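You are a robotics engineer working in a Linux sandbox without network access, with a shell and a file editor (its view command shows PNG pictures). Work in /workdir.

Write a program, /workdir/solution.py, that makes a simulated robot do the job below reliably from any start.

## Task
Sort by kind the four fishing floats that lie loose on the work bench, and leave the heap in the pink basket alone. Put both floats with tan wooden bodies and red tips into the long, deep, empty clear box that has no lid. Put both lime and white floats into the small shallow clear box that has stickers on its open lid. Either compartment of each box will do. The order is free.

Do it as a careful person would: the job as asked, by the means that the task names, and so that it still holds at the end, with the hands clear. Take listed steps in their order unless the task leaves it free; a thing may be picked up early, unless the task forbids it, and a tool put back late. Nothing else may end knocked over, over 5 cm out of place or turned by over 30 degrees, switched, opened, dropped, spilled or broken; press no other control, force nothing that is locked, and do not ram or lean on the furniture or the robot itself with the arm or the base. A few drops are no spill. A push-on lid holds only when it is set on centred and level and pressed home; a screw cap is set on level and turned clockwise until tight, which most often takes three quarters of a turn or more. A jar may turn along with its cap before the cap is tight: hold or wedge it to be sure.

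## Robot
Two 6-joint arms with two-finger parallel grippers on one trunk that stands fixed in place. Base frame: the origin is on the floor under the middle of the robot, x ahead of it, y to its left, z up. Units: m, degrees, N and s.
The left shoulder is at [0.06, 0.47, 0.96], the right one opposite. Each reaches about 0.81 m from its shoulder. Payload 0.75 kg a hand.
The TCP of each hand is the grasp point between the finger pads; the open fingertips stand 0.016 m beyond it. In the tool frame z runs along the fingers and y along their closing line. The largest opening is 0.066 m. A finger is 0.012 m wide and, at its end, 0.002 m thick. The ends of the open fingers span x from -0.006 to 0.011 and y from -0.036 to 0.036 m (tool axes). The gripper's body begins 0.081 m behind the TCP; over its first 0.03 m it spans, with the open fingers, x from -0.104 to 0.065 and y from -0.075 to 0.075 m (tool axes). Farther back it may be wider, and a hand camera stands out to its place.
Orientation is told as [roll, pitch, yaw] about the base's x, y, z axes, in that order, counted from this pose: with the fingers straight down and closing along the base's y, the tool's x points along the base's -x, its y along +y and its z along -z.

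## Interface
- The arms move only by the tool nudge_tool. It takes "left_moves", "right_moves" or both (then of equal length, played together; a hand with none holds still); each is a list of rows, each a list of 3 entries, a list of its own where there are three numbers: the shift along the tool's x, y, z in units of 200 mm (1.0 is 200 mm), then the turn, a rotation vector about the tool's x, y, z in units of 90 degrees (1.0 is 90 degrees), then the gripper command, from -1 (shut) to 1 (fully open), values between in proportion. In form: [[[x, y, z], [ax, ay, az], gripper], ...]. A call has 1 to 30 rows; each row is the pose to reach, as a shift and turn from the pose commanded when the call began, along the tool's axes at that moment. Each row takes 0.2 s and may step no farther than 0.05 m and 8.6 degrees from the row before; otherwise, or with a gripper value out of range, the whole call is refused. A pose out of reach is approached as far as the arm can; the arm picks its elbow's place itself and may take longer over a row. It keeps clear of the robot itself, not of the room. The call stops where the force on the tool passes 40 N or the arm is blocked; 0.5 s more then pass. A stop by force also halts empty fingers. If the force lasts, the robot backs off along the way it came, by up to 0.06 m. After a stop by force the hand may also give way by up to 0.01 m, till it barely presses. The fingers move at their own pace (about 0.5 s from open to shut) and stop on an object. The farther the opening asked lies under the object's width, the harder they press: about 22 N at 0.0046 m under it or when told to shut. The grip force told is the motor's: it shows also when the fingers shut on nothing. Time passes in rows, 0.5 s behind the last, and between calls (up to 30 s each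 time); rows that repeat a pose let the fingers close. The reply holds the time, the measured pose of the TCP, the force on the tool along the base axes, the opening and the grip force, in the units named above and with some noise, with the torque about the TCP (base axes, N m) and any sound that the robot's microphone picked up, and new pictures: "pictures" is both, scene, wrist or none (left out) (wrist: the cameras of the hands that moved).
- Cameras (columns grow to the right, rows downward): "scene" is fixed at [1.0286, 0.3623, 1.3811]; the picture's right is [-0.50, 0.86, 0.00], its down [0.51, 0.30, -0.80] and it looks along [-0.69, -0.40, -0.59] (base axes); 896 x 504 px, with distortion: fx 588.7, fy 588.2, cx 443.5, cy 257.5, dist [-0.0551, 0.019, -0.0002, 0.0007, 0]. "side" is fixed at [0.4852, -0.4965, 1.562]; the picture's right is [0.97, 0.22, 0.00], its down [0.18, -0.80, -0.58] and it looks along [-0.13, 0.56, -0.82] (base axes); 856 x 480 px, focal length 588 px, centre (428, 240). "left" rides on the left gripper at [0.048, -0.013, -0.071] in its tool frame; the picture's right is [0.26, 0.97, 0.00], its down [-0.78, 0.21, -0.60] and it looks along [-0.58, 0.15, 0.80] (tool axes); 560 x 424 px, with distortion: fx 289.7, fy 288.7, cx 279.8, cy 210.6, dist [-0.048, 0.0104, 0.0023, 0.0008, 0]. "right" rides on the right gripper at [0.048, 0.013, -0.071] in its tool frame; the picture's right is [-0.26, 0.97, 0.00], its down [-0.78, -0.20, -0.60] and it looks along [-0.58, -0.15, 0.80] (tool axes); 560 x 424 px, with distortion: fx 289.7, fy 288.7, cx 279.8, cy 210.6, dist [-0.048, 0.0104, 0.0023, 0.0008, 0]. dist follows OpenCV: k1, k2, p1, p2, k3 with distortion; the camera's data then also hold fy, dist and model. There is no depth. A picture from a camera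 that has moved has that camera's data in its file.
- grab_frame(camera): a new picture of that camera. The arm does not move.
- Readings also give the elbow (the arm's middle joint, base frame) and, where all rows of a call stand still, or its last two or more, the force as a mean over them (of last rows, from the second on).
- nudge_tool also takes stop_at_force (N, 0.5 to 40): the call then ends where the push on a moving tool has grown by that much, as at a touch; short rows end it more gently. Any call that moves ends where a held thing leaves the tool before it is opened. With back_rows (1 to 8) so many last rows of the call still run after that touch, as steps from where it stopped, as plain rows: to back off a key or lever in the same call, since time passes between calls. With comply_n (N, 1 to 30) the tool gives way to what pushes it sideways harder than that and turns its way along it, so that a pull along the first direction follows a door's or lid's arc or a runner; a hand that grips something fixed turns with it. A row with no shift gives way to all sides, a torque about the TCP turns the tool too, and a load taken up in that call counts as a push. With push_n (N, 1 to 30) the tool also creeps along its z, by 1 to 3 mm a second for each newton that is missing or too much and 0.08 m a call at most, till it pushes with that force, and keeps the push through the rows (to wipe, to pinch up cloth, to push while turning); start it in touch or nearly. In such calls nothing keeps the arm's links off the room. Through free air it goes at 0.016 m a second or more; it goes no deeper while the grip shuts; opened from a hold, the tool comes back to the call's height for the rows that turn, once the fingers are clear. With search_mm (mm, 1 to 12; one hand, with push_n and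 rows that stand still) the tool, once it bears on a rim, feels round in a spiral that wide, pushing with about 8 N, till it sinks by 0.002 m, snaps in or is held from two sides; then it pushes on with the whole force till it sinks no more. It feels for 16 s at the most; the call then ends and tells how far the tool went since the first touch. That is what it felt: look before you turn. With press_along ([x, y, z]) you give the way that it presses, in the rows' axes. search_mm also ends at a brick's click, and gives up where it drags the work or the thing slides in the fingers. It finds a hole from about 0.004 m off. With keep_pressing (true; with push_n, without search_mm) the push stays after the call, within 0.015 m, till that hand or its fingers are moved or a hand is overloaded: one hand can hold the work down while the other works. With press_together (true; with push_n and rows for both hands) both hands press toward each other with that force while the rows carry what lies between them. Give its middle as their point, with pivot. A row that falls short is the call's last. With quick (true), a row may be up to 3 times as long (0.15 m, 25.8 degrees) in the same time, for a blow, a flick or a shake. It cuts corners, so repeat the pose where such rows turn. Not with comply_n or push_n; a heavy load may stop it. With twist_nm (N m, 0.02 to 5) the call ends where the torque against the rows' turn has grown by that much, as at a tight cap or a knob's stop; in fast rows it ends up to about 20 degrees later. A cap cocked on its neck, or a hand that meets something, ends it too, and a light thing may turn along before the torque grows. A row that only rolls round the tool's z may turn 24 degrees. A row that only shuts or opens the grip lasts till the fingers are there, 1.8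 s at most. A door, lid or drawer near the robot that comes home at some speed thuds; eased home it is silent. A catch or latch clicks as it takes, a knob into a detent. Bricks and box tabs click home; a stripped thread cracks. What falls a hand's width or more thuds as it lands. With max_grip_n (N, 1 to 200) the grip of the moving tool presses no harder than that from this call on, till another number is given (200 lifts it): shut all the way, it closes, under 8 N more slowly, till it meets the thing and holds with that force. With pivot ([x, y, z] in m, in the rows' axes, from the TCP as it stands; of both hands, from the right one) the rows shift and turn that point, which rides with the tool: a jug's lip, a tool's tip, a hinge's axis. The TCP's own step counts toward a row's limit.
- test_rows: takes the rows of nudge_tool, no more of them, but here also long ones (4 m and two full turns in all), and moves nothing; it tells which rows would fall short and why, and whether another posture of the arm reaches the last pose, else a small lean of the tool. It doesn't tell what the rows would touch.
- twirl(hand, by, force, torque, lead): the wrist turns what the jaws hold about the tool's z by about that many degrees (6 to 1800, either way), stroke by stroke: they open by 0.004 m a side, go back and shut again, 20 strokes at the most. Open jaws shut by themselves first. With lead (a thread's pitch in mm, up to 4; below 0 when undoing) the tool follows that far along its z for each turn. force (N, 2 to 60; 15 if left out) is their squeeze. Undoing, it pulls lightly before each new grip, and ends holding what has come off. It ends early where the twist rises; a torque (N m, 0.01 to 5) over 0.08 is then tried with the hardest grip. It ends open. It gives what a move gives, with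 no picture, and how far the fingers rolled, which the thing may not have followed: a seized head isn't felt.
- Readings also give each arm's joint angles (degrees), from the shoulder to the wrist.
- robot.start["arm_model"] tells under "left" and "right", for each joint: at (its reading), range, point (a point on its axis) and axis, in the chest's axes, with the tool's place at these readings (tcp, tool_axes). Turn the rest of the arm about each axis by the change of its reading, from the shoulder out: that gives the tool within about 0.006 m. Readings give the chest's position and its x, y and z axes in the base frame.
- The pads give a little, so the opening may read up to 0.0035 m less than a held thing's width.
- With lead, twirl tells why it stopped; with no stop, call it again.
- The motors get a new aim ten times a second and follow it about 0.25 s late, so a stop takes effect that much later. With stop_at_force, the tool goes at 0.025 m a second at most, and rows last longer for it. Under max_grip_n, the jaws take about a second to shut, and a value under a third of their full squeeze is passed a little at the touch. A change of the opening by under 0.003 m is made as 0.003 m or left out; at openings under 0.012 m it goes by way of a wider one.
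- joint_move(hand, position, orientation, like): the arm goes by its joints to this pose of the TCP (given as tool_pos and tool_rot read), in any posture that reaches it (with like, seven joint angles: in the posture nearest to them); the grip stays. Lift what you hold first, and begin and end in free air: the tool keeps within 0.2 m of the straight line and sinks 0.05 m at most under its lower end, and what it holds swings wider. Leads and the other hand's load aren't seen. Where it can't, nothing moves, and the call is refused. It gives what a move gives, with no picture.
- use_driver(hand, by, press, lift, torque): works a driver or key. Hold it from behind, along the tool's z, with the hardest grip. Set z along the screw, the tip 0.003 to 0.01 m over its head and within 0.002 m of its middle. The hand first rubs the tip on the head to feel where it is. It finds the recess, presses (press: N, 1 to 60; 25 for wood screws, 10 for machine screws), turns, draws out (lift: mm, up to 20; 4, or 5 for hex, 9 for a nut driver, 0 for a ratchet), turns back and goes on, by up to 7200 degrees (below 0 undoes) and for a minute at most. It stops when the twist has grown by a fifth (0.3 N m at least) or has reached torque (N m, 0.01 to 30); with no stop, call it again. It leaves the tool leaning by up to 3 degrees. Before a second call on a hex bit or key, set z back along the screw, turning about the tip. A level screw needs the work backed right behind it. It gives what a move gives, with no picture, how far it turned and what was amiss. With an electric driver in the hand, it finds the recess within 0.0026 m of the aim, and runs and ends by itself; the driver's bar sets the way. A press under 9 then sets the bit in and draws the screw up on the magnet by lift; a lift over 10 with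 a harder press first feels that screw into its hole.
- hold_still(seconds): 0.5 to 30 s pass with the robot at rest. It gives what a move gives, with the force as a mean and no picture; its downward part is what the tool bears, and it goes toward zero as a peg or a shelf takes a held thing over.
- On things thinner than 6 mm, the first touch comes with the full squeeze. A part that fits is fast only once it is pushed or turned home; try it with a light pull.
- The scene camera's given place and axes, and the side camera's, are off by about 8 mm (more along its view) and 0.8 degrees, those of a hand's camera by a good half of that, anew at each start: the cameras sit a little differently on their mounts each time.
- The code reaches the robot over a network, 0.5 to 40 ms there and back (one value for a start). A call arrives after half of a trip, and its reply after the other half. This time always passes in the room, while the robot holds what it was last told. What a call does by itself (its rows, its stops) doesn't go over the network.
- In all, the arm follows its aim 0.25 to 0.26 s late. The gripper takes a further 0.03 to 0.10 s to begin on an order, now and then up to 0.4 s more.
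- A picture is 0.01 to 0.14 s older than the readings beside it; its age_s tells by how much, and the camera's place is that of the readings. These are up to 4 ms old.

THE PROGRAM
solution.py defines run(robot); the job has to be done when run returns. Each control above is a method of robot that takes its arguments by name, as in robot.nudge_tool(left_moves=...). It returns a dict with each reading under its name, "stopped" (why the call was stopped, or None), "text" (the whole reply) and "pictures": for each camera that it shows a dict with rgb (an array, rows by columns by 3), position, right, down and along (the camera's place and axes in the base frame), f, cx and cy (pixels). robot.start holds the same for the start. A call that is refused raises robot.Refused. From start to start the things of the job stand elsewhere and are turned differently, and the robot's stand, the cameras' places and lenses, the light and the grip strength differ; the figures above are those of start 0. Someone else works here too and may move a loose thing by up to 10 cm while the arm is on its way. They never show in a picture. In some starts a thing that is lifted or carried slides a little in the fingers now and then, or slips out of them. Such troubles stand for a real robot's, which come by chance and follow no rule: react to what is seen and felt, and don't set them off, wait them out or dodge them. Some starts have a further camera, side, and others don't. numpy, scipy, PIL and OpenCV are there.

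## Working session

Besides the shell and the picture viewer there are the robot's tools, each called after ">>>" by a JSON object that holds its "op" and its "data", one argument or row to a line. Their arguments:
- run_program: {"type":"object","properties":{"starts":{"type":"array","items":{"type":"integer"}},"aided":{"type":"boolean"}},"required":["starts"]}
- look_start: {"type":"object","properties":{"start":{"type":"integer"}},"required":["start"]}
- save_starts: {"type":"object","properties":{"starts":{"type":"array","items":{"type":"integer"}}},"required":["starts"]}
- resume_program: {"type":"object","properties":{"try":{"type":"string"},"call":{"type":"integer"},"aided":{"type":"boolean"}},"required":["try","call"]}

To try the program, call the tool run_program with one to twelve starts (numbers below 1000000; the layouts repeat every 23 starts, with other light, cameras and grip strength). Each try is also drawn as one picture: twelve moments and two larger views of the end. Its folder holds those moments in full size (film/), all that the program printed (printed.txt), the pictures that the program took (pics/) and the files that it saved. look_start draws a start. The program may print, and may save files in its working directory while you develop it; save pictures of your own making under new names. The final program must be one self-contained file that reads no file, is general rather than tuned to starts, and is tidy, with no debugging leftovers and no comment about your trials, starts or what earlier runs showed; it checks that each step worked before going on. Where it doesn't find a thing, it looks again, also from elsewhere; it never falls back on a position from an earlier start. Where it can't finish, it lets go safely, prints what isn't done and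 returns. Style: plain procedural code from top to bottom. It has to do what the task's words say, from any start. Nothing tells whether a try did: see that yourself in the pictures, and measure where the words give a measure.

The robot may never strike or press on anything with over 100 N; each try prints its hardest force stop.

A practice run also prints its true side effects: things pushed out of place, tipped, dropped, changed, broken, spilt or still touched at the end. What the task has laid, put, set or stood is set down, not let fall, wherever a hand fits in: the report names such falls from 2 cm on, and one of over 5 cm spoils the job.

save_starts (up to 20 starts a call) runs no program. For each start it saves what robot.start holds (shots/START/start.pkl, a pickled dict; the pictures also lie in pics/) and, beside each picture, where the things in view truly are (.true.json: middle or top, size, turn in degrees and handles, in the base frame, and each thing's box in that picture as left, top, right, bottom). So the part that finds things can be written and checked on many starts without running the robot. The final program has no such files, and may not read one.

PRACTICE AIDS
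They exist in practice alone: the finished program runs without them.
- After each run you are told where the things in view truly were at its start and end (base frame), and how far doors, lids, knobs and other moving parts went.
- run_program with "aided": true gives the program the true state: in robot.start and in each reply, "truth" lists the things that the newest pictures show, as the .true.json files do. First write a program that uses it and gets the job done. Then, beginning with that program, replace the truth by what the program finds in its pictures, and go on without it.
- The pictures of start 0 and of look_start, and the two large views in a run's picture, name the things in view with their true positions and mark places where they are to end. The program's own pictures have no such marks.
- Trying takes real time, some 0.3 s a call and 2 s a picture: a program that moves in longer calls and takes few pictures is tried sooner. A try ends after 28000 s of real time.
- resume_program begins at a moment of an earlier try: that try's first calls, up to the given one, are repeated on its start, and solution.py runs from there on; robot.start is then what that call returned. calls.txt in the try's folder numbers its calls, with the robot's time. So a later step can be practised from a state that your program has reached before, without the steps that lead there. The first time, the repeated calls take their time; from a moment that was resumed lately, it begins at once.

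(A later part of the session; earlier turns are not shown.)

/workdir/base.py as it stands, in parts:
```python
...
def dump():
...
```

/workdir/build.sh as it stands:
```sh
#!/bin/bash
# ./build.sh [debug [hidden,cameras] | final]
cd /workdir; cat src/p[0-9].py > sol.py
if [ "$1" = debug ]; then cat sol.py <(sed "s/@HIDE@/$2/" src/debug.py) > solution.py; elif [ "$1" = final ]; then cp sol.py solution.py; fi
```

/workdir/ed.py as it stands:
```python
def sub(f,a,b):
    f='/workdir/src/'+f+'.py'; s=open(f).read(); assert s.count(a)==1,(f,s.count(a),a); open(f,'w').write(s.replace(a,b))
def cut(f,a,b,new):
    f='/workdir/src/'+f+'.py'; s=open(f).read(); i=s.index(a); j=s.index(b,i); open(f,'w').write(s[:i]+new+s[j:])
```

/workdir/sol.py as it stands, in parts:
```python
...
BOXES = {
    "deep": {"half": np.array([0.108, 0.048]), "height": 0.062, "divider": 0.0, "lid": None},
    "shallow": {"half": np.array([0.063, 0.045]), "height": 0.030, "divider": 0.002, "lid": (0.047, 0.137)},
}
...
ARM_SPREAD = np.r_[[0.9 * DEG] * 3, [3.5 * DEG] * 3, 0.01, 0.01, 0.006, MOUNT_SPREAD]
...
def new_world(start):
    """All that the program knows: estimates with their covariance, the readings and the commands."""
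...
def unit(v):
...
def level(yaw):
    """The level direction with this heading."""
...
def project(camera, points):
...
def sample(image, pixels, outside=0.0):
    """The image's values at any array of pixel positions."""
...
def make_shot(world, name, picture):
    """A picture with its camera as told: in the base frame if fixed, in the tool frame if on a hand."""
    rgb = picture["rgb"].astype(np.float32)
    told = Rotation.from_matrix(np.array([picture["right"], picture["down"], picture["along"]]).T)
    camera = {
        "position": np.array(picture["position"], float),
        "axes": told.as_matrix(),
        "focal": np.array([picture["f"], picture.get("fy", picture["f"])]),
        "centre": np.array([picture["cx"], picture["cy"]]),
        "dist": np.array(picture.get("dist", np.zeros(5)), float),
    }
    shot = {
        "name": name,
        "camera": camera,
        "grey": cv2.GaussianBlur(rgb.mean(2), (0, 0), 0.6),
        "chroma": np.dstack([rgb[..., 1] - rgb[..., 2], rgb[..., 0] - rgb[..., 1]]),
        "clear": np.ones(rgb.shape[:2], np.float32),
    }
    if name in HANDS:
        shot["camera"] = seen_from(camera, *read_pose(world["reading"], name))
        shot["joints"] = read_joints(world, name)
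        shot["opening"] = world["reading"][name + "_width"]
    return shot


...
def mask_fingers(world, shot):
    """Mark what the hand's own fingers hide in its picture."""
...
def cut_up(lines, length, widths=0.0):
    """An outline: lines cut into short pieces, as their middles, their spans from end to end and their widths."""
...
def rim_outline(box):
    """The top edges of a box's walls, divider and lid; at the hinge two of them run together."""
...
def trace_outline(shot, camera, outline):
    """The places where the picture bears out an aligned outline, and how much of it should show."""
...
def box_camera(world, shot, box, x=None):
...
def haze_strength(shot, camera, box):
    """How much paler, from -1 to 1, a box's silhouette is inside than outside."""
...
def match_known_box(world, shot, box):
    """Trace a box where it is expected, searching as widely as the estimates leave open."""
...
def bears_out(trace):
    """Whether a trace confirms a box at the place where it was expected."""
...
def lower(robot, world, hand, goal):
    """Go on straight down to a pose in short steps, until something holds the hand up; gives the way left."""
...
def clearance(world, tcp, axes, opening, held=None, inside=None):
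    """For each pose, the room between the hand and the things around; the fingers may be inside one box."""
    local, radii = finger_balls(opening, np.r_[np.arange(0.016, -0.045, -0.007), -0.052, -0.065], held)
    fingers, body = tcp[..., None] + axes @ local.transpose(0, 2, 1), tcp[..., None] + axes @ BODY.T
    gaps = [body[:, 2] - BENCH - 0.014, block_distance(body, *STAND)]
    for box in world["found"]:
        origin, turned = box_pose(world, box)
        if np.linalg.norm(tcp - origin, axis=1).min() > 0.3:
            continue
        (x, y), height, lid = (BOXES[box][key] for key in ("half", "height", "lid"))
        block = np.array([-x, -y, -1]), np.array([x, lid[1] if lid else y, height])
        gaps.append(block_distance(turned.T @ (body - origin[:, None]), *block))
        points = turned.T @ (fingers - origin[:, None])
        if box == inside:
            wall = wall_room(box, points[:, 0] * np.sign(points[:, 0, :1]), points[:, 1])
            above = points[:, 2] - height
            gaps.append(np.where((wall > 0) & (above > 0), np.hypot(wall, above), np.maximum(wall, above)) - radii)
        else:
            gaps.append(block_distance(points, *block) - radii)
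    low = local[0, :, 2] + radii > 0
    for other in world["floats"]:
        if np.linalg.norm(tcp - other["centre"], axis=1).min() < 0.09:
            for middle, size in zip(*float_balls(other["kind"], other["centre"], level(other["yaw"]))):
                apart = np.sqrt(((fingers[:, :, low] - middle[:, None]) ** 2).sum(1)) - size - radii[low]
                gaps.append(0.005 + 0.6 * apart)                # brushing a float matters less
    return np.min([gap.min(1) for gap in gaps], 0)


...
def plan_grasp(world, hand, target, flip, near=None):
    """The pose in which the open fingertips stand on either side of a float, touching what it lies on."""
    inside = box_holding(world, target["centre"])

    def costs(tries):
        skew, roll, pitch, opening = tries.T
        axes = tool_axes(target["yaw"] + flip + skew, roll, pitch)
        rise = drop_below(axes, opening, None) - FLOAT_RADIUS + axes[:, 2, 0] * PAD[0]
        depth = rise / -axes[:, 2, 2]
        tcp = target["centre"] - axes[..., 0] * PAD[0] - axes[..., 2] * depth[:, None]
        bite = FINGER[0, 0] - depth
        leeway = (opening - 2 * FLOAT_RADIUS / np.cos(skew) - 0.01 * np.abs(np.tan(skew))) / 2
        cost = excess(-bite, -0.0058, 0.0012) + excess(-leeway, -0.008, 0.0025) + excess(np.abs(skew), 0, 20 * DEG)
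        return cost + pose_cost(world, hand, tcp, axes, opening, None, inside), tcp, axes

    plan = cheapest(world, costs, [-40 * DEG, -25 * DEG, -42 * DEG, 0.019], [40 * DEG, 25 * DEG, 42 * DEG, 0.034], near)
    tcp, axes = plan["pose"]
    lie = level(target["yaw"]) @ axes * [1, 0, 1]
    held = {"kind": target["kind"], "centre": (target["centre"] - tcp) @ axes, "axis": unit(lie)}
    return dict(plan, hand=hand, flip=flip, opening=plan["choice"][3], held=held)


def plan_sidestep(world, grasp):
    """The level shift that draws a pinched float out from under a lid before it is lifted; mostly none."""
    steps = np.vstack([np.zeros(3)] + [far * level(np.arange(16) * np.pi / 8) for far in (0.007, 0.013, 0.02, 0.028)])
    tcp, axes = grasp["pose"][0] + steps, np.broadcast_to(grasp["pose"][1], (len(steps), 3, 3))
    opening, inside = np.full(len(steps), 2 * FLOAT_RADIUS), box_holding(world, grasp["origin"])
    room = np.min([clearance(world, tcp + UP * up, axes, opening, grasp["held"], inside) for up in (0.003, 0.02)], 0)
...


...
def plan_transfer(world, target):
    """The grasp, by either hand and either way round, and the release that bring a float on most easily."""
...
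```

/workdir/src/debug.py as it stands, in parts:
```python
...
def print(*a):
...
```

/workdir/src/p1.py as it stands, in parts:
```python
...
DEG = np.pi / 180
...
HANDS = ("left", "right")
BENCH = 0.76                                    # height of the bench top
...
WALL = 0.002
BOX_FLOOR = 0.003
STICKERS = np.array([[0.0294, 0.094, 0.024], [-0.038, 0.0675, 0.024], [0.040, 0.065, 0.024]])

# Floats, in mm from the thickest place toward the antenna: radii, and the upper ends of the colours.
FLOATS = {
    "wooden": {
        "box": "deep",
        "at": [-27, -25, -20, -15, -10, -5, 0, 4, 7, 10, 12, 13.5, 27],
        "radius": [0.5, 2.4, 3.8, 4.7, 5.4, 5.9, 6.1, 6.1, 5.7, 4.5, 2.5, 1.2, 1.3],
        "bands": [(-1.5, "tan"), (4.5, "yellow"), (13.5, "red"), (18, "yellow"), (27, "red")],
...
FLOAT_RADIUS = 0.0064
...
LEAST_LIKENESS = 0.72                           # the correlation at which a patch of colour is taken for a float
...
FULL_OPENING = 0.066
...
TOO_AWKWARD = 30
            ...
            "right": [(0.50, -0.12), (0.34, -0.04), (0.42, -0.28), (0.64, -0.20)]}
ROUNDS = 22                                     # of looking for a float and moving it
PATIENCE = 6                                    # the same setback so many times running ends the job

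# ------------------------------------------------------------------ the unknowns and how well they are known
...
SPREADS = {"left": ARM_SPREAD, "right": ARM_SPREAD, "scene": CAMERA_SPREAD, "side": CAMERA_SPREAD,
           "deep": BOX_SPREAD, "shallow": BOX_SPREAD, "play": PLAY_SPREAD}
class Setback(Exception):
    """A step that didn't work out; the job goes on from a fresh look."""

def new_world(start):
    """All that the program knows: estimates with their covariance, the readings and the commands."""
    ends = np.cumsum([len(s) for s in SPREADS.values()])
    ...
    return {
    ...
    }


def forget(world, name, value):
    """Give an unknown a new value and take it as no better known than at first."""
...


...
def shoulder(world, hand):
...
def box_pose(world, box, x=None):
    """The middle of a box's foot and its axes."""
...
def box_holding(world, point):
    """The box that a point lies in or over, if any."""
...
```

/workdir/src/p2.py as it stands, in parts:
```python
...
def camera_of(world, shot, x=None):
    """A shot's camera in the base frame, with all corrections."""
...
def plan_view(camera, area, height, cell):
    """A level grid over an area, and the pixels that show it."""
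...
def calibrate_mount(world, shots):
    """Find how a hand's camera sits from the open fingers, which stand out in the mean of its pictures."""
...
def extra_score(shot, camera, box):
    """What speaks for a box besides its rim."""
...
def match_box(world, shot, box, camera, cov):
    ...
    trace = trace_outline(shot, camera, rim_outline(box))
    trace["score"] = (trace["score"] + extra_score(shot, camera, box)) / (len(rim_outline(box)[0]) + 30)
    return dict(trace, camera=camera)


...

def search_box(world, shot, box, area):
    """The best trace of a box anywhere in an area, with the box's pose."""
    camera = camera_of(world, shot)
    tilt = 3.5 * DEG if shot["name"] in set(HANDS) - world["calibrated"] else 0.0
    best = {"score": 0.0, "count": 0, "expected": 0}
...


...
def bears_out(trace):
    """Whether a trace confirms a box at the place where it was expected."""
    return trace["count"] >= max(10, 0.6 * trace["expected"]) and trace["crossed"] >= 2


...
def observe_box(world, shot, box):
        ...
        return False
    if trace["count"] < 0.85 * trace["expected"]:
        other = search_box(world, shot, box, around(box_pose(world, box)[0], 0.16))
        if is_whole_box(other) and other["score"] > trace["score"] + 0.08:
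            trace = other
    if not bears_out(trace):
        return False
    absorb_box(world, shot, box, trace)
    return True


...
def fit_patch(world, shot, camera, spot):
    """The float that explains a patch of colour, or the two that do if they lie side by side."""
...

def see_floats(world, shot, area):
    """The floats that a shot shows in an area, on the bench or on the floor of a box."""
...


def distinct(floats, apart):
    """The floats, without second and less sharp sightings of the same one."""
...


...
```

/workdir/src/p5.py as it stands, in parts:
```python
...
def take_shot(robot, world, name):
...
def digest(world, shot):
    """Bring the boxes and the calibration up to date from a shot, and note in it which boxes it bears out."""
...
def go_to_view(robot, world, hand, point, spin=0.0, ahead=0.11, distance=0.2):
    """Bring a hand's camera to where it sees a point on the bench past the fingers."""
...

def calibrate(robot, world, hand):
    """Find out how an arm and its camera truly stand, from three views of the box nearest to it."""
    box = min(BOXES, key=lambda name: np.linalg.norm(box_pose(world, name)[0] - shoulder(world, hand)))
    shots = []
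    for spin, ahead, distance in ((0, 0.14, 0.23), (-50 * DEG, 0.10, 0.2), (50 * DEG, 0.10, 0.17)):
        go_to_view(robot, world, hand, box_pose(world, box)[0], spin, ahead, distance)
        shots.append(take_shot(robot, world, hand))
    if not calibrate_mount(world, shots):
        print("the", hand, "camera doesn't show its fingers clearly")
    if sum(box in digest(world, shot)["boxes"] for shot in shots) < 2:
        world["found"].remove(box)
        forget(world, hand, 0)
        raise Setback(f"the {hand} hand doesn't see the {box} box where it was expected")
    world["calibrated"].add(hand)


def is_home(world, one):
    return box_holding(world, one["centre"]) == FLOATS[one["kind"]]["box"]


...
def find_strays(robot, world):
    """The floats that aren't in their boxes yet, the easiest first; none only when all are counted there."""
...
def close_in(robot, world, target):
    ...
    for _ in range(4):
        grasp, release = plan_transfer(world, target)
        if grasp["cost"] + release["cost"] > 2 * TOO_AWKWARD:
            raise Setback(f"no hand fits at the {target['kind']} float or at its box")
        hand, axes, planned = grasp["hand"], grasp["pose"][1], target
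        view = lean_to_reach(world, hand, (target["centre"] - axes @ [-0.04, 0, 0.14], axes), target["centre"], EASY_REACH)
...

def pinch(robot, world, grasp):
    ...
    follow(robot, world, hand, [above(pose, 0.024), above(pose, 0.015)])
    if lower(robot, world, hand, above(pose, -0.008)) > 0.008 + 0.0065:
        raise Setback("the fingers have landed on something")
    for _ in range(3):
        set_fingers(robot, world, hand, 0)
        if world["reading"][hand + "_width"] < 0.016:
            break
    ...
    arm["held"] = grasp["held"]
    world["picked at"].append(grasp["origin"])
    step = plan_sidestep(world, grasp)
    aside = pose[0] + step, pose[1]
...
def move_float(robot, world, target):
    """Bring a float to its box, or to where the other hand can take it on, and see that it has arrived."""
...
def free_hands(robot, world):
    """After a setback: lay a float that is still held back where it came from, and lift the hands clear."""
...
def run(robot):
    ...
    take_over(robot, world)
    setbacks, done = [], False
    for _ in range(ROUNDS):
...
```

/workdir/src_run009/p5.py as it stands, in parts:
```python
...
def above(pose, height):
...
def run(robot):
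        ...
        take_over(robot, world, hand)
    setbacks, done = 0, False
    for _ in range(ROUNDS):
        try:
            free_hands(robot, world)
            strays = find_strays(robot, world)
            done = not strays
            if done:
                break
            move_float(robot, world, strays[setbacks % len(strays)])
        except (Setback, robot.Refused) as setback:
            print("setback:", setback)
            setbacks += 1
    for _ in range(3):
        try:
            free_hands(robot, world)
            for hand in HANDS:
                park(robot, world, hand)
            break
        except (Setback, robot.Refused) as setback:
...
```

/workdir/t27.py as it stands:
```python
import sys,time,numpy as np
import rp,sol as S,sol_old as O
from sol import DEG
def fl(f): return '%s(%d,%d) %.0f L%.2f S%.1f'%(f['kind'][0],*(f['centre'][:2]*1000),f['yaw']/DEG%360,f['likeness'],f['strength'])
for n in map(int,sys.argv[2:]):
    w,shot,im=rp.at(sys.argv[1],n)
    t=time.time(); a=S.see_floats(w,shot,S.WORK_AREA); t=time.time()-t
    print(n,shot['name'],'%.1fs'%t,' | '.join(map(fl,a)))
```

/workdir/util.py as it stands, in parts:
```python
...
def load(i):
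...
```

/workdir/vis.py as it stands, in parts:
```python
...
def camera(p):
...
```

View /workdir/v.jpg

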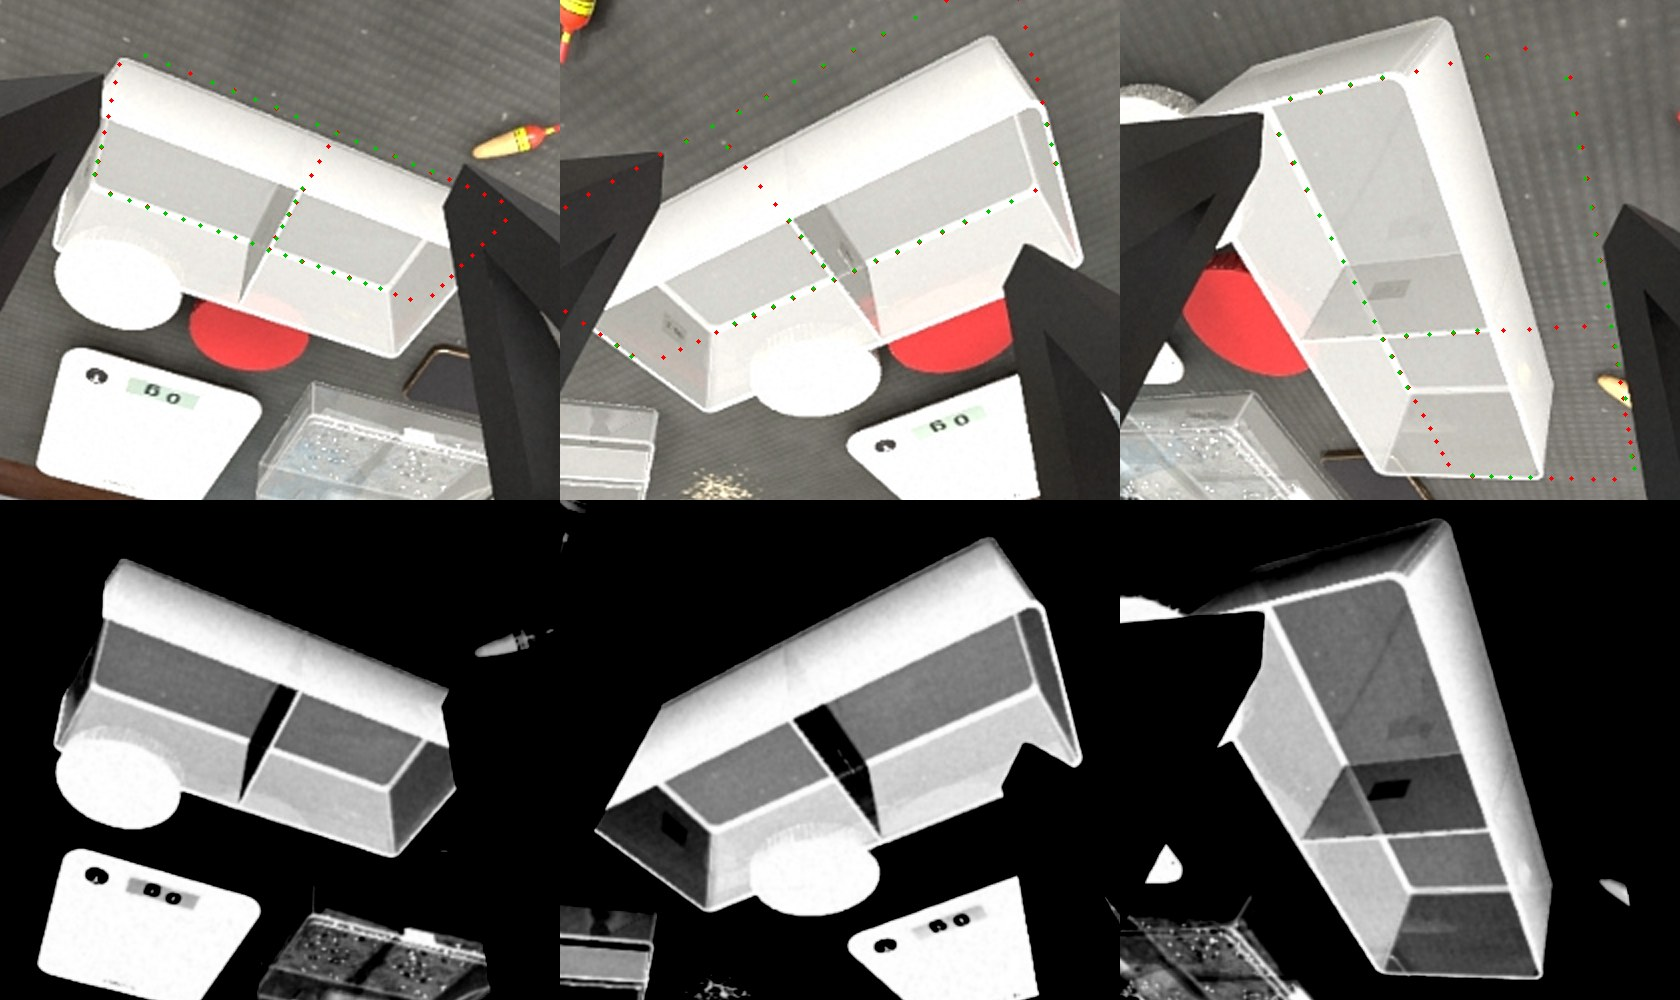

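```bash
cd /workdir && export OMP_NUM_THREADS=1 && cat > t33.py <<'E'
# dataset of hand shots with final calibration + state at the time
import sys,glob,pickle,numpy as np,cv2,sol as S,rp,lg
lg.log=lambda run: pickle.load(open(f'/workdir/runs/{run}/log.pkl','rb'))
for d in sorted(sum([glob.glob('/workdir/runs/'+a+'*') for a in sys.argv[1:]],[])):
    run=d.split('/')[-1]; L=rp.log(run); out=[]
    ns=[n for n,(name,kw,r,s) in enumerate(L) if name=='grab_frame' and kw['camera'] in S.HANDS and kw['camera'] not in s['calibrated']][:6]
    ref=[s for name,kw,r,s in L if name=='grab_frame' and len(s['calibrated'])==2][0]
    for n in ns:
        w,shot,im=rp.at(run,n); w['x']=ref['x'].copy(); w['cov']=ref['cov'].copy(); shot['clear'][:]=1; S.mask_fingers(w,shot)
        box='deep' if shot['name']=='left' else 'shallow'; tr=S.match_known_box(w,shot,box)
        x,y=S.BOXES[box]['half']*.8; g=np.array([(a,b,0.02) for a in np.linspace(-x,x,9) for b in np.linspace(-y,y,5)]); px=S.project(tr['camera'],g)
        v=S.sample(shot['grey'],px)[S.sample(shot['clear'],px)>.99]
        out.append('%3.0f %2d/%2d %.2f h%+.1f'%(np.median(v) if len(v) else 0,tr['count'],tr['expected'],tr['score'],S.haze_strength(shot,tr['camera'],box)))
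    print('%-11s'%run,' | '.join(out),flush=True)
E
python t33.py 009 010 011 > o1.txt & python t33.py 012 013; wait; cat o1.txt
```

```text
012_start20 180 47/50 0.65 h+0.6 | 159 51/56 0.69 h+0.6 | 142 56/56 0.85 h+0.8 | 143 50/58 0.79 h+0.8 | 124 57/57 0.89 h+0.8 | 140 65/65 1.02 h+0.9
012_start24 199 46/51 0.62 h+0.7 | 183 47/53 0.62 h+0.6 | 179 52/56 0.78 h+0.8 | 132 59/65 0.93 h+0.9 | 122 64/64 0.98 h+0.9 | 125 60/62 0.96 h+0.8
012_start26 188 47/53 0.63 h+0.7 | 179 49/55 0.67 h+0.7 | 168 57/57 0.83 h+0.9 | 128 63/63 0.96 h+0.8 | 122 61/65 0.99 h+1.0 | 127 59/61 0.92 h+0.7
012_start27 134 47/50 0.68 h+0.7 | 152 48/54 0.69 h+0.6 | 134 56/56 0.86 h+0.9 | 126 61/65 0.94 h+0.9 | 108 55/63 0.93 h+0.9 | 113 57/59 0.90 h+0.7
012_start28 163 47/53 0.61 h+0.6 | 152 47/53 0.63 h+0.6 | 160 53/57 0.80 h+0.9 | 119 52/61 0.84 h+0.8 | 119 56/65 0.93 h+1.0 | 122 59/62 0.94 h+0.8
012_start29 205 45/47 0.61 h+0.7 | 183 49/58 0.65 h+0.6 | 186 55/55 0.80 h+0.8 | 147 48/60 0.78 h+0.7 | 127 46/49 0.77 h+0.7 | 136 50/57 0.79 h+0.6
012_start31 164 51/57 0.70 h+0.7 | 164 53/58 0.73 h+0.6 | 142 55/56 0.85 h+0.9 | 110 65/65 1.01 h+0.9 | 117 58/62 0.95 h+0.9 | 110 57/59 0.89 h+0.7
012_start43 175 48/51 0.67 h+0.6 | 184 48/54 0.65 h+0.5 | 155 56/56 0.85 h+0.8 | 140 53/58 0.84 h+0.8 | 143 57/58 0.89 h+0.8 | 150 65/65 1.00 h+0.9
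013_start20 191 48/51 0.66 h+0.6 | 163 51/56 0.70 h+0.6 | 163 54/54 0.83 h+0.8 | 144 50/58 0.78 h+0.7 | 138 57/57 0.89 h+0.8 | 134 65/65 1.02 h+0.9
013_start23 176 49/53 0.64 h+0.7 | 169 44/50 0.59 h+0.6 | 155 54/59 0.80 h+0.9 | 119 55/56 0.89 h+0.8 | 122 49/49 0.76 h+0.7 | 119 61/61 0.96 h+0.8
013_start25 173 48/55 0.65 h+0.6 | 163 53/58 0.74 h+0.7 | 156 55/55 0.85 h+0.9 | 139 57/65 0.94 h+0.9 | 126 55/60 0.89 h+0.8 | 139 56/56 0.83 h+0.7
013_start34 207 42/53 0.22 h-0.1 | 212 33/54 0.17 h-0.0 | 197 38/62 0.23 h-0.0 | 138 41/41 0.64 h+0.6 | 135 36/37 0.50 h+0.4 | 138 49/49 0.75 h+0.5
013_start35 180 48/51 0.65 h+0.7 | 188 43/54 0.63 h+0.6 | 168 58/58 0.84 h+0.9 | 136 60/65 0.96 h+0.9 | 135 55/55 0.87 h+0.8 | 140 53/57 0.86 h+0.7
013_start36 200 43/57 0.57 h+0.7 | 198 52/59 0.66 h+0.6 | 188 51/56 0.77 h+0.9 | 154 41/51 0.64 h+0.6 | 157 55/55 0.81 h+0.7 | 156 63/65 0.93 h+0.8
009_start10 188 49/52 0.68 h+0.7 | 164 47/53 0.64 h+0.6 | 145 57/57 0.85 h+0.8 | 114 55/59 0.87 h+0.8 | 126 57/57 0.90 h+0.8 | 114 65/65 0.99 h+0.8
009_start11 146 50/56 0.70 h+0.7 | 160 51/57 0.72 h+0.7 | 146 55/55 0.84 h+0.9 | 122 50/58 0.80 h+0.8 | 103 60/62 0.97 h+0.9 | 118 43/53 0.70 h+0.7
009_start4  146 47/52 0.61 h+0.7 | 174 46/57 0.64 h+0.6 | 138 57/57 0.84 h+0.9 | 106 60/62 0.94 h+0.8 | 106 58/64 0.96 h+0.9 | 114 55/57 0.88 h+0.7
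009_start5  175 46/53 0.56 h+0.7 | 187 48/54 0.60 h+0.6 | 152 53/57 0.77 h+0.9 | 108 53/62 0.87 h+0.9 |  96 60/65 0.93 h+1.0 | 108 58/60 0.92 h+0.8
009_start6  211 45/46 0.61 h+0.6 | 190 47/51 0.63 h+0.5 | 186 54/54 0.82 h+0.8 | 169 50/62 0.75 h+0.7 | 155 48/51 0.76 h+0.7 | 146 45/57 0.72 h+0.7
009_start7  198 48/52 0.65 h+0.7 | 180 47/53 0.65 h+0.6 | 158 55/57 0.83 h+0.9 | 120 60/61 0.92 h+0.8 | 121 57/65 0.97 h+1.0 | 126 57/59 0.91 h+0.7
009_start8  173 49/53 0.62 h+0.7 | 174 53/59 0.71 h+0.7 | 149 53/57 0.79 h+0.9 | 120 60/60 0.97 h+0.9 | 119 62/63 0.99 h+0.9 | 112 55/56 0.87 h+0.7
009_start9  189 44/46 0.60 h+0.7 | 205 44/50 0.57 h+0.6 | 194 53/56 0.76 h+0.8 | 126 63/65 1.01 h+0.9 | 127 60/60 0.97 h+0.9 | 134 60/62 0.87 h+0.5
010_start13 175 47/53 0.64 h+0.6 | 172 50/57 0.64 h+0.5 | 152 55/56 0.83 h+0.9 | 132 41/50 0.67 h+0.6 | 130 55/55 0.86 h+0.8 | 129 60/62 0.94 h+0.8
010_start15 156 56/61 0.81 h+0.8 | 134 60/62 0.92 h+0.9 | 157 47/47 0.71 h+0.7 | 122 40/44 0.61 h+0.5 | 117 51/52 0.80 h+0.7 | 121 51/54 0.83 h+0.8
010_start17 160 46/51 0.59 h+0.7 | 167 48/54 0.59 h+0.5 | 154 53/56 0.76 h+0.8 | 124 61/65 0.93 h+0.7 | 128 50/52 0.76 h+0.6 | 134 59/63 0.94 h+0.7
010_start19 172 50/54 0.70 h+0.8 | 178 52/58 0.73 h+0.7 | 165 55/57 0.80 h+0.8 | 123 54/55 0.81 h+0.7 | 120 59/63 0.98 h+0.9 | 117 50/50 0.82 h+0.7
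010_start21 153 52/52 0.75 h+0.8 | 139 53/57 0.72 h+0.6 | 149 58/59 0.88 h+0.9 | 119 65/65 1.01 h+0.9 | 123 51/51 0.81 h+0.7 | 120 60/60 0.96 h+0.8
010_start22 202 43/48 0.54 h+0.6 | 170 45/54 0.64 h+0.6 | 166 54/55 0.81 h+0.8 | 120 58/59 0.92 h+0.8 | 130 61/63 0.99 h+0.9 | 124 50/53 0.76 h+0.7
011_start12 173 48/51 0.68 h+0.7 | 183 49/55 0.70 h+0.6 | 152 57/57 0.86 h+0.9 | 123 62/65 0.99 h+0.9 | 122 58/58 0.93 h+0.8 | 139 52/55 0.83 h+0.7
011_start14 175 49/52 0.70 h+0.7 | 166 43/54 0.61 h+0.5 | 165 54/58 0.83 h+0.8 | 119 42/55 0.66 h+0.5 | 108 57/58 0.86 h+0.8 | 120 65/65 0.97 h+0.8
011_start16 161 49/53 0.68 h+0.6 | 177 52/57 0.73 h+0.7 | 159 55/57 0.85 h+0.9 | 130 57/65 0.96 h+0.9 | 138 62/63 0.98 h+0.9 | 124 54/56 0.80 h+0.7
011_start18 165 47/51 0.65 h+0.7 | 168 48/54 0.64 h+0.6 | 143 54/56 0.82 h+0.9 | 119 60/65 0.92 h+0.8 | 123 50/50 0.80 h+0.7 | 131 56/59 0.87 h+0.6
011_start20 180 47/51 0.66 h+0.6 | 158 51/56 0.70 h+0.6 | 141 55/55 0.85 h+0.9 | 143 50/58 0.78 h+0.8 | 124 57/57 0.89 h+0.8 | 140 65/65 1.02 h+0.9
011_start30 185 46/52 0.59 h+0.7 | 163 45/51 0.58 h+0.6 | 160 52/56 0.76 h+0.8 | 147 64/65 0.93 h+0.9 | 157 56/64 0.90 h+0.9 | 134 57/59 0.90 h+0.7
011_start32 154 48/53 0.66 h+0.6 | 144 51/57 0.71 h+0.6 | 145 57/57 0.86 h+0.9 | 125 59/63 0.95 h+0.8 | 108 57/57 0.92 h+0.8 | 114 60/62 0.93 h+0.7
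011_start33 156 46/52 0.58 h+0.7 | 146 47/54 0.60 h+0.6 | 140 49/57 0.74 h+0.9 | 129 54/57 0.85 h+0.7 | 103 56/57 0.89 h+0.8 | 115 65/65 1.01 h+0.8
```

```bash
cd /workdir && export OMP_NUM_THREADS=1 && cp sol.py sol_old.py && cp -r src src_run013 && python - <<'E'
from ed import *
sub('p2','''        "grey": cv2.GaussianBlur(rgb.mean(2), (0, 0), 0.6),''','''        "grey": grey + np.maximum(grey - 170, 0) ** 2 / 25,    # stretched near white, where glare flattens it''')
sub('p2','''    rgb = picture["rgb"].astype(np.float32)
''','''    rgb = picture["rgb"].astype(np.float32)
    grey = cv2.GaussianBlur(rgb.mean(2), (0, 0), 0.6)
''')
E
./build.sh; cat > mkcal.py <<'E'
# calibration benchmark data
import glob,pickle,sol as S
D=[]
for d in sorted(sum([glob.glob('/workdir/runs/'+a+'*') for a in ('009','010','011','012','013')],[])):
    L=pickle.load(open(d+'/log.pkl','rb'))
    for hand in S.HANDS:
        ns=[n for n,(name,kw,r,s) in enumerate(L) if name=='grab_frame' and kw['camera']==hand and hand not in s['calibrated']][:3]
        ref=[s for name,kw,r,s in L if name=='grab_frame' and len(s['calibrated'])==2][0]
        rd=lambda n:{k:v for k,v in [L[k][2] for k in range(n+1) if 'left_tool_pos' in L[k][2]][-1].items() if k not in('pictures','truth')}
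        st={k:v for k,v in L[0][2].items() if k!='pictures'}; st['pictures']={k:None for k in L[0][2]['pictures']}
        D.append(dict(run=d.split('/')[-1],hand=hand,start=st,state=L[ns[0]][3],ref=ref,shots=[(rd(n),L[n][2]['pictures'][hand]) for n in ns]))
pickle.dump(D,open('cal.pkl','wb')); print(len(D))
E
python mkcal.py; cat > t34.py <<'E'
# single-shot lock test with the wide prior: right / wrong-accepted / rejected
import sys,pickle,importlib,numpy as np,cv2
M=importlib.import_module(sys.argv[1]); gam=float(sys.argv[2]); hand=sys.argv[3]
D=[d for d in pickle.load(open('cal.pkl','rb')) if d['hand']==hand and d['run']!='013_start34']
def shot_of(w,d,k,gam):
    w['reading'],p=d['shots'][k]; rgb=cv2.imdecode(p['rgb'],1)/255.
    s=M.make_shot(w,d['hand'],dict(p,rgb=np.rint(255*(1-(1-rgb)**gam)).astype(np.uint8))); M.mask_fingers(w,s); return s
rng=np.random.default_rng(0); R=[]
box='deep' if hand=='left' else 'shallow'
for d in D:
    for k in range(3):
        w=M.new_world(d['start']); w['x']=d['ref']['x'].copy(); w['cov']=d['ref']['cov'].copy(); w['found']=set(M.BOXES)
        s=shot_of(w,d,k,gam); right=M.project(M.box_camera(w,s,box),M.rim_outline(box)[0])
        sl=w['slot'][hand]; w['cov']=d['state']['cov'].copy(); w['x'][sl[:9]]+=rng.normal(size=9)*M.ARM_SPREAD[:9]*.8
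        w['cov'][sl[9:],sl[9:]]*=.1
        tr=M.match_known_box(w,s,box); vis=M.sample(s['clear'],right)>.99
        e=np.linalg.norm(M.project(tr['camera'],M.rim_outline(box)[0])-right,axis=1)[vis].mean()
        R.append((k,e<3,M.bears_out(tr),tr['score'],M.haze_strength(s,tr['camera'],box),tr['count']/max(1,tr['expected'])))
R=np.array(R,float); ok=R[:,1]>0
print(sys.argv[1:],'right per view',[int(ok[R[:,0]==k].sum()) for k in range(3)],'of',len(D),'wrong accepted',int((~ok&(R[:,2]>0)).sum()),'right rejected',int((ok&(R[:,2]==0)).sum()))
print('  right: score',np.percentile(R[ok,3],[0,5,50]).round(2),'haze',np.percentile(R[ok,4],[0,5,50]).round(2),'| wrong (view,score,haze,share):',[tuple(r[[0,3,4,5]].round(2).tolist()) for r in R[~ok][np.argsort(-R[~ok][:,3])[:8]]])
E
(for g in 1 1.7; do python t34.py sol_old $g left; done > o1.txt 2>&1 &) ; for g in 1 1.7; do python t34.py sol $g left; done; sleep 3; cat o1.txt
```

```text
72
['sol', '1', 'left'] right per view [35, 35, 34] of 35 wrong accepted 1 right rejected 0
  right: score [0.61 0.64 0.74] haze [0.46 0.52 0.64] | wrong (view,score,haze,share): [(2.0, 0.37, -0.02, 0.7)]
['sol', '1.7', 'left'] right per view [34, 34, 34] of 35 wrong accepted 3 right rejected 0
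  right: score [0.59 0.67 0.74] haze [0.51 0.52 0.68] | wrong (view,score,haze,share): [(0.0, 0.44, 0.24, 0.81), (2.0, 0.31, -0.15, 0.6), (1.0, 0.23, -0.11, 0.67)]
['sol_old', '1', 'left'] right per view [34, 34, 34] of 35 wrong accepted 3 right rejected 0
  right: score [0.54 0.59 0.7 ] haze [0.5  0.54 0.68] | wrong (view,score,haze,share): [(2.0, 0.3, -0.07, 0.72), (0.0, 0.3, 0.17, 0.63), (1.0, 0.24, -0.04, 0.7)]
['sol_old', '1.7', 'left'] right per view [24, 34, 34] of 35 wrong accepted 9 right rejected 0
  right: score [0.43 0.49 0.62] haze [0.55 0.58 0.71] | wrong (view,score,haze,share): [(0.0, 0.28, 0.04, 0.75), (0.0, 0.21, -0.03, 0.72), (0.0, 0.21, 0.1, 0.59), (0.0, 0.21, 0.05, 0.68), (0.0, 0.19, 0.06, 0.63), (2.0, 0.19, -0.1, 0.59), (0.0, 0.18, -0.05, 0.67), (0.0, 0.17, 0.04, 0.57)]
```

```bash
cd /workdir && export OMP_NUM_THREADS=1 && cat > t35.py <<'E'
# features of right fits and of fits with the box displaced
import sys,glob,pickle,numpy as np,cv2,sol as S,rp,lg
lg.log=lambda run: pickle.load(open(f'/workdir/runs/{run}/log.pkl','rb'))
def haze(shot,camera,box):
    (x, y), height, lid = (S.BOXES[box][key] for key in ("half", "height", "lid"))
    corners = [(a, b, c) for a in (-x, x) for b in (-y, y) for c in (0, height)]
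    corners += [(a, lid[1], height) for a in (-x, x)] if lid else []
    hull = cv2.convexHull(S.project(camera, np.array(corners)).astype(np.float32))[:, 0]
    millimetre = camera["focal"][0] / np.linalg.norm(camera["position"]) / 1000
    middles, spans, _ = S.cut_up(list(zip(hull, np.roll(hull, -1, 0))), 10 * millimetre)
    steps = np.array([4, 6, 8])[:, None, None] * millimetre * S.unit(spans[:, ::-1] * [1, -1])
    inner, outer = (S.sample(shot["grey"], middles + side * steps, np.nan).mean(0) for side in (-1, 1))
    paler = np.tanh(np.log((inner + 25) / (outer + 25)) / 0.12) * S.sample(shot["clear"], middles)
    vis=np.isfinite(paler)&(S.sample(shot["clear"], middles)>.5)
    return np.nan_to_num(paler).sum(),vis.sum()
R=[]; rng=np.random.default_rng(0)
for run in sys.argv[2:]:
    L=rp.log(run)
    for n,(name,kw,r,s) in enumerate(L):
        if name!='grab_frame' or len(s['calibrated'])<2 or n<25: continue
        w,shot,im=rp.at(run,n); x0=w['x'].copy()
        for box in S.BOXES:
            for k in range(3):
                w['x']=x0.copy()
                if k: a=rng.uniform(0,6.3); w['x'][w['slot'][box]]+=np.r_[rng.uniform(.012,.1)*S.level(a)[:2],rng.normal()*.1]
                tr=S.match_known_box(w,shot,box)
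                if tr['expected']<15: continue
                t0=S.trace_outline(shot,tr['camera'],S.rim_outline(box))
                R.append((run,n,shot['name'],box,k>0,S.bears_out(tr),tr['count'],tr['expected'],t0['score'],*haze(shot,tr['camera'],box)))
pickle.dump(R,open(sys.argv[1],'wb'))
E
(python t35.py f1.pkl 012_start24 012_start26 012_start29 013_start36 010_start22 010_start19 011_start30 > o1.txt 2>&1 &); timeout 560 python t35.py f2.pkl 012_start27 012_start31 013_start35 011_start12 011_start14 010_start15 009_start9; sleep 20; cat o1.txt; cat > t36.py <<'E'
import pickle,numpy as np
R=pickle.load(open('f1.pkl','rb'))+pickle.load(open('f2.pkl','rb'))
for hand in (True,False):
  for wrong in (False,True):
    A=[r for r in R if r[4]==wrong and (r[2] in('left','right'))==hand]; B=[r for r in A if r[5]]
    print('hand',hand,'wrong',wrong,len(A),'accepted',len(B))
    if B:
        st=np.array([r[8]/r[7] for r in B]); hz=np.array([r[9]/(r[10]+3) for r in B])
        print('  strength',np.percentile(st,[0,2,10,50,90,98,100]).round(2),'haze',np.percentile(hz,[0,2,10,50,90,98,100]).round(2))
        o=np.argsort(st+hz); 
        for i in (o[::-1] if wrong else o)[:8]: print('     ',B[i][:4],B[i][6:8],round(st[i],2),round(hz[i],2),B[i][10])
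E
python t36.py
```

```text
hand True wrong False 313 accepted 307
  strength [0.53 0.65 0.78 0.93 0.98 1.   1.  ] haze [0.04 0.39 0.59 0.84 0.92 0.94 0.96]
      ('012_start26', 107, 'right', 'shallow') (16, 19) 0.84 0.04 13
      ('010_start15', 110, 'left', 'deep') (15, 16) 0.93 0.09 22
      ('011_start14', 129, 'right', 'shallow') (15, 23) 0.53 0.57 34
      ('013_start36', 125, 'right', 'shallow') (14, 19) 0.74 0.37 31
      ('012_start29', 37, 'right', 'shallow') (23, 26) 0.88 0.23 16
      ('013_start35', 156, 'left', 'shallow') (14, 19) 0.71 0.45 32
      ('011_start14', 108, 'left', 'shallow') (18, 23) 0.73 0.42 31
      ('012_start31', 91, 'left', 'deep') (28, 34) 0.77 0.4 36
hand True wrong True 600 accepted 38
  strength [0.44 0.48 0.54 0.67 0.85 0.94 0.95] haze [-0.16 -0.15  0.28  0.57  0.87  0.9   0.91]
      ('010_start22', 51, 'right', 'shallow') (55, 58) 0.94 0.86 61
      ('010_start19', 131, 'left', 'shallow') (44, 45) 0.95 0.82 41
      ('011_start12', 136, 'right', 'deep') (55, 62) 0.88 0.89 58
      ('010_start22', 199, 'right', 'shallow') (51, 57) 0.89 0.87 57
      ('013_start35', 90, 'right', 'deep') (47, 62) 0.75 0.88 63
      ('010_start22', 70, 'left', 'deep') (21, 26) 0.79 0.81 29
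      ('012_start31', 155, 'right', 'deep') (49, 62) 0.69 0.91 65
      ('010_start19', 101, 'right', 'deep') (29, 38) 0.63 0.89 28
hand False wrong False 248 accepted 244
  strength [0.71 0.76 0.82 0.9  0.99 1.   1.  ] haze [0.27 0.44 0.56 0.81 0.93 0.96 0.96]
      ('011_start12', 169, 'scene', 'deep') (59, 62) 0.9 0.27 63
      ('011_start12', 98, 'scene', 'deep') (59, 62) 0.9 0.27 63
      ('011_start12', 89, 'scene', 'deep') (61, 62) 0.93 0.27 63
      ('011_start12', 133, 'scene', 'deep') (61, 62) 0.93 0.28 63
      ('012_start31', 124, 'scene', 'deep') (51, 62) 0.76 0.46 68
      ('011_start12', 53, 'scene', 'deep') (59, 62) 0.89 0.34 64
      ('012_start31', 157, 'scene', 'deep') (51, 62) 0.75 0.47 68
      ('012_start31', 51, 'scene', 'deep') (47, 62) 0.71 0.53 70
hand False wrong True 496 accepted 119
  strength [0.38 0.44 0.54 0.73 0.94 0.99 1.  ] haze [-0.3  -0.07  0.22  0.67  0.9   0.93  0.96]
      ('010_start22', 193, 'scene', 'deep') (62, 62) 1.0 0.92 69
      ('010_start22', 53, 'scene', 'deep') (62, 62) 1.0 0.92 68
      ('009_start9', 91, 'side', 'deep') (62, 62) 1.0 0.9 71
      ('012_start27', 91, 'side', 'deep') (62, 62) 0.99 0.91 65
      ('010_start19', 60, 'side', 'deep') (62, 62) 0.94 0.92 61
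      ('009_start9', 202, 'side', 'deep') (59, 62) 0.95 0.91 71
      ('010_start19', 129, 'side', 'deep') (62, 62) 0.95 0.9 61
      ('011_start12', 170, 'side', 'deep') (62, 62) 0.96 0.89 66
```

```bash
cd /workdir && export OMP_NUM_THREADS=1 && grep -c "stretched near white" src/p2.py && grep -c "LID_FLOOR" src/p1.py; python - <<'E'
from ed import *
sub('p1','''BOX_FLOOR = 0.003
''','''BOX_FLOOR = 0.003
LID_FLOOR = 0.026                               # the open lid is a flat tray at this height
''')
sub('p1','''PATIENCE = 6                                    # the same setback so many times running ends the job
''','''PATIENCE = 3                                    # after so many setbacks running, all is measured anew
''')
sub('p1','''ROUNDS = 22 ''','''ROUNDS = 20 ''')
cut('p1','''def new_world(start):''','''def forget(world, name, value):''','''def first_beliefs():
    """The estimates, with their covariance, before anything has been seen."""
    spread = np.concatenate(list(SPREADS.values()))
    return {"x": np.zeros(len(spread)), "cov": np.diag(spread ** 2),
            "found": set(), "calibrated": set(), "floats": [], "phantoms": []}


def new_world(start):
    """All that the program knows: the estimates, the readings and the commands."""
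    ends = np.cumsum([len(s) for s in SPREADS.values()])
    return {
        **first_beliefs(),
        "slot": {name: np.arange(end - len(s), end) for (name, s), end in zip(SPREADS.items(), ends)},
        "picked at": [],
        "sorted": dict.fromkeys(FLOATS, 0),
        "model": start["arm_model"],
        "chest": np.array(start["chest position"]),
        "fixed": [name for name in ("scene", "side") if name in start["pictures"]],
        "reading": start,
        "arm": {hand: {"opening": FULL_OPENING, "held": None} for hand in HANDS},
        "rng": np.random.default_rng(1),
    }


''')
s=open('src/p1.py').read()
s+='''

def is_over_lid(world, point):
    origin, axes = box_pose(world, "shallow")
    along, across, _ = (point - origin) @ axes
    near, far = BOXES["shallow"]["lid"]
    return abs(along) < BOXES["shallow"]["half"][0] - 2 * WALL and near + 2 * WALL < across < far - 2 * WALL


def resting_place(world, centre):
    """What a float with this centre lies in: a box, the lid, or None for the bench."""
    return "lid" if centre[2] > BENCH + LID_FLOOR else box_holding(world, centre)
'''
open('src/p1.py','w').write(s)

sub('p2','''    trace["score"] = (trace["score"] + extra_score(shot, camera, box)) / (len(rim_outline(box)[0]) + 30)
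    return dict(trace, camera=camera)''','''    pieces = len(rim_outline(box)[0])
    score = (trace["score"] + extra_score(shot, camera, box)) / (pieces + 30)
    return dict(trace, camera=camera, score=score, shown=trace["expected"] / pieces)''')
sub('p2','''    return trace["count"] >= max(10, 0.6 * trace["expected"]) and trace["crossed"] >= 2''',
'''    enough = trace["count"] >= max(10, 0.6 * trace["expected"]) and trace["crossed"] >= 2
    return enough and trace["score"] > 0.45 * trace["shown"]''')
sub('p2','''    tilt = 3.5 * DEG if shot["name"] in set(HANDS) - world["calibrated"] else 0.0''','''    tilt = 3.5 * DEG if is_uncalibrated(world, shot) else 0.0''')
sub('p2','''def search_box(world, shot, box, area):''','''def is_uncalibrated(world, shot):
    return shot["name"] in HANDS and shot["name"] not in world["calibrated"]


def search_box(world, shot, box, area):''')
sub('p2','''    if trace["count"] < 0.85 * trace["expected"]:
        other''','''    is_good = is_whole_box if is_uncalibrated(world, shot) else bears_out
    if trace["count"] < 0.85 * trace["expected"] or not is_good(trace):
        other''')
sub('p2','''    if not bears_out(trace):
        return False
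    absorb_box''','''    if not is_good(trace):
        return False
    absorb_box''')
cut('p2','''def see_floats(world, shot, area):''','''def distinct''','''def higher_up(camera, point, rise):
    """The point that a camera sees in the same direction, this much higher."""
    sight = point - camera["position"]
    return point + sight * rise / sight[2]


def explain_patch(world, shot, camera, spot):
    """The floats that explain a patch of colour: on the bench, in a box, or on the lid if that doesn't dim them."""
    floats = fit_patch(world, shot, camera, spot)
    for one in floats:
        if box_holding(world, higher_up(camera, one["centre"], BOX_FLOOR)):
            one["centre"] = higher_up(camera, one["centre"], BOX_FLOOR)
    if is_over_lid(world, higher_up(camera, spot, LID_FLOOR)):
        rival = max((one["likeness"] for one in floats), default=0)
        upper = fit_patch(world, shot, camera, higher_up(camera, spot, LID_FLOOR))
        if any(one["strength"] > 0.45 and one["likeness"] > rival - 0.02 for one in upper):
            floats = upper
    return [one for one in floats if one["likeness"] > LEAST_LIKENESS and one["strength"] > 0.12]


def see_floats(world, shot, area):
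    """The floats that a shot shows in an area."""
    camera = camera_of(world, shot)
    grid, pixels = plan_view(camera, area, BENCH + FLOAT_RADIUS, 0.002)
    colour = sample(shot["chroma"], pixels).sum(2) * sample(shot["clear"], pixels)
    patch = cv2.GaussianBlur(colour, (0, 0), 1.5) - cv2.GaussianBlur(colour, (0, 0), 6)
    peaks = np.argwhere((patch == maximum_filter(patch, 9)) & (patch > 10))
    floats = []
    for j, i in sorted(peaks, key=lambda peak: -patch[tuple(peak)])[:40]:
        if all(np.linalg.norm(grid[j, i] - one["centre"]) > 0.01 for one in floats):
            floats += explain_patch(world, shot, camera, grid[j, i])
    for one in floats:
        sight = one["centre"] - camera["position"]
        one["blur"] = sight @ sight / abs(sight[2]) / camera["focal"][0] / one["likeness"] ** 4
    return distinct(floats, 0.009)


''')
sub('p4','''np.array([x, lid[1] if lid else y, height])''','''np.array([x, lid[1] if lid and inside != "lid" else y, height])''')
sub('p4','''the fingers may be inside one box."""''','''the fingers may be inside a box or lid."""''')
sub('p4','''    inside = box_holding(world, target["centre"])''','''    inside = resting_place(world, target["centre"])''')
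sub('p4','''np.full(len(steps), 2 * FLOAT_RADIUS), box_holding(world, grasp["origin"])''','''np.full(len(steps), 2 * FLOAT_RADIUS), resting_place(world, grasp["origin"])''')

cut('p5','''def calibrate(robot, world, hand):''','''def is_home''','''def calibrate(robot, world, hand):
    """Find out how an arm and its camera truly stand, from views of the nearer box or, if need be, of both."""
    clear_views, mounted = 0, False
    for box in sorted(BOXES, key=lambda name: np.linalg.norm(box_pose(world, name)[0] - shoulder(world, hand))):
        shots = []
        for spin, ahead, distance in ((0, 0.14, 0.23), (-50 * DEG, 0.10, 0.2), (50 * DEG, 0.10, 0.17)):
            go_to_view(robot, world, hand, box_pose(world, box)[0], spin, ahead, distance)
            shots.append(take_shot(robot, world, hand))
        mounted = mounted or calibrate_mount(world, shots)
        clear_views += sum(bool(digest(world, shot)["boxes"]) for shot in reversed(shots))
        if clear_views >= 2:
            world["calibrated"].add(hand)
            return
    world.update(first_beliefs())
    raise Setback(f"the {hand} hand doesn't see the boxes where they were expected")


''')
sub('p5','''        grasp, release = plan_transfer(world, target)
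        if grasp["cost"] + release["cost"] > 2 * TOO_AWKWARD:
            raise Setback(f"no hand fits at the {target['kind']} float or at its box")
''','''        grasp, release = plan_transfer(world, target)
''')
sub('p5','''            continue
        grasp = plan_grasp(world, hand, target, grasp["flip"], grasp["choice"])
        world["arm"]''','''            continue
        grasp = plan_grasp(world, hand, target, grasp["flip"], grasp["choice"])
        if grasp["cost"] > 1.3 * TOO_AWKWARD or release["cost"] > 2 * TOO_AWKWARD:
            raise Setback(f"no hand fits at the {target['kind']} float or at its box")
        world["arm"]''')
sub('p5','''    if lower(robot, world, hand, above(pose, -0.008)) > 0.008 + 0.0065:
''','''    on_lid = resting_place(world, grasp["origin"]) == "lid"
    depth = -0.003 if on_lid else 0.008                         # the lid wouldn't bear a touch
    if lower(robot, world, hand, above(pose, -depth)) - depth > 0.0065:
''')
sub('p5','''    world["picked at"].append(grasp["origin"])
''','''    if not on_lid:
        world["picked at"].append(grasp["origin"])
''')
cut('p5','''    setbacks, done = [], False''','''    for _ in range(3):
        try:
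            free_hands''','''    setbacks, done = 0, False
    for _ in range(ROUNDS):
        try:
            free_hands(robot, world)
            if setbacks and setbacks % PATIENCE == 0:
                world.update(first_beliefs())
            strays = find_strays(robot, world)
            done = not strays
            if done:
                break
            move_float(robot, world, strays[setbacks % len(strays)])
            setbacks = 0
        except (Setback, robot.Refused) as setback:
            print("setback:", setback)
            setbacks += 1
            if setbacks == 3 * PATIENCE:
                break
''')
E
./build.sh; grep -n "seen = note_floats\|np.linalg.norm(old" src/p5.py; python t27.py 013_start20 147 148; python t27.py 011_start20 5 6 76 79 81; grep -n "grab_frame" runs/013_start20/calls.txt | tail -8
```

```text
1
0
99:                              if all(np.linalg.norm(old["centre"] - new["centre"]) > 0.018 for new in seen)]
110:        seen = note_floats(world, shot, around(box_pose(world, box)[0], 0.2))
146:    seen = note_floats(world, digest(world, take_shot(robot, world, hand)), around(target["centre"], radius + 0.03))
298:        seen = note_floats(world, digest(world, take_shot(robot, world, hand)), around(release["spot"], 0.06))
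147 scene 1.7s l(489,-64) 347 L0.94 S0.8 | w(594,33) 289 L0.86 S0.6 | w(613,52) 134 L0.85 S0.3 | l(471,-149) 42 L0.88 S0.8
148 scene 1.6s l(489,-64) 347 L0.94 S0.8 | w(613,52) 134 L0.85 S0.2 | w(594,33) 290 L0.86 S0.6 | l(471,-149) 43 L0.87 S0.8
5 scene 0.9s w(535,220) 226 L0.86 S0.6 | l(424,69) 40 L0.91 S0.8 | w(498,222) 220 L0.85 S0.6 | l(392,-14) 222 L0.78 S0.5
6 side 1.2s w(508,206) 223 L0.90 S0.8 | w(546,204) 229 L0.89 S0.8
76 side 0.8s w(504,213) 223 L0.90 S0.8
79 right 0.7s l(400,-25) 220 L0.96 S0.9 | l(432,63) 41 L0.95 S0.9
81 right 0.9s l(400,-24) 222 L0.95 S1.1 | l(433,65) 38 L0.92 S0.9
131:131 247.2 s grab_frame
140:140 258.7 s grab_frame
149:149 275.4 s grab_frame
150:150 280.2 s grab_frame
151:151 285.3 s grab_frame
152:152 290.7 s grab_frame
153:153 296.2 s grab_frame
154:154 301.9 s grab_frame
```

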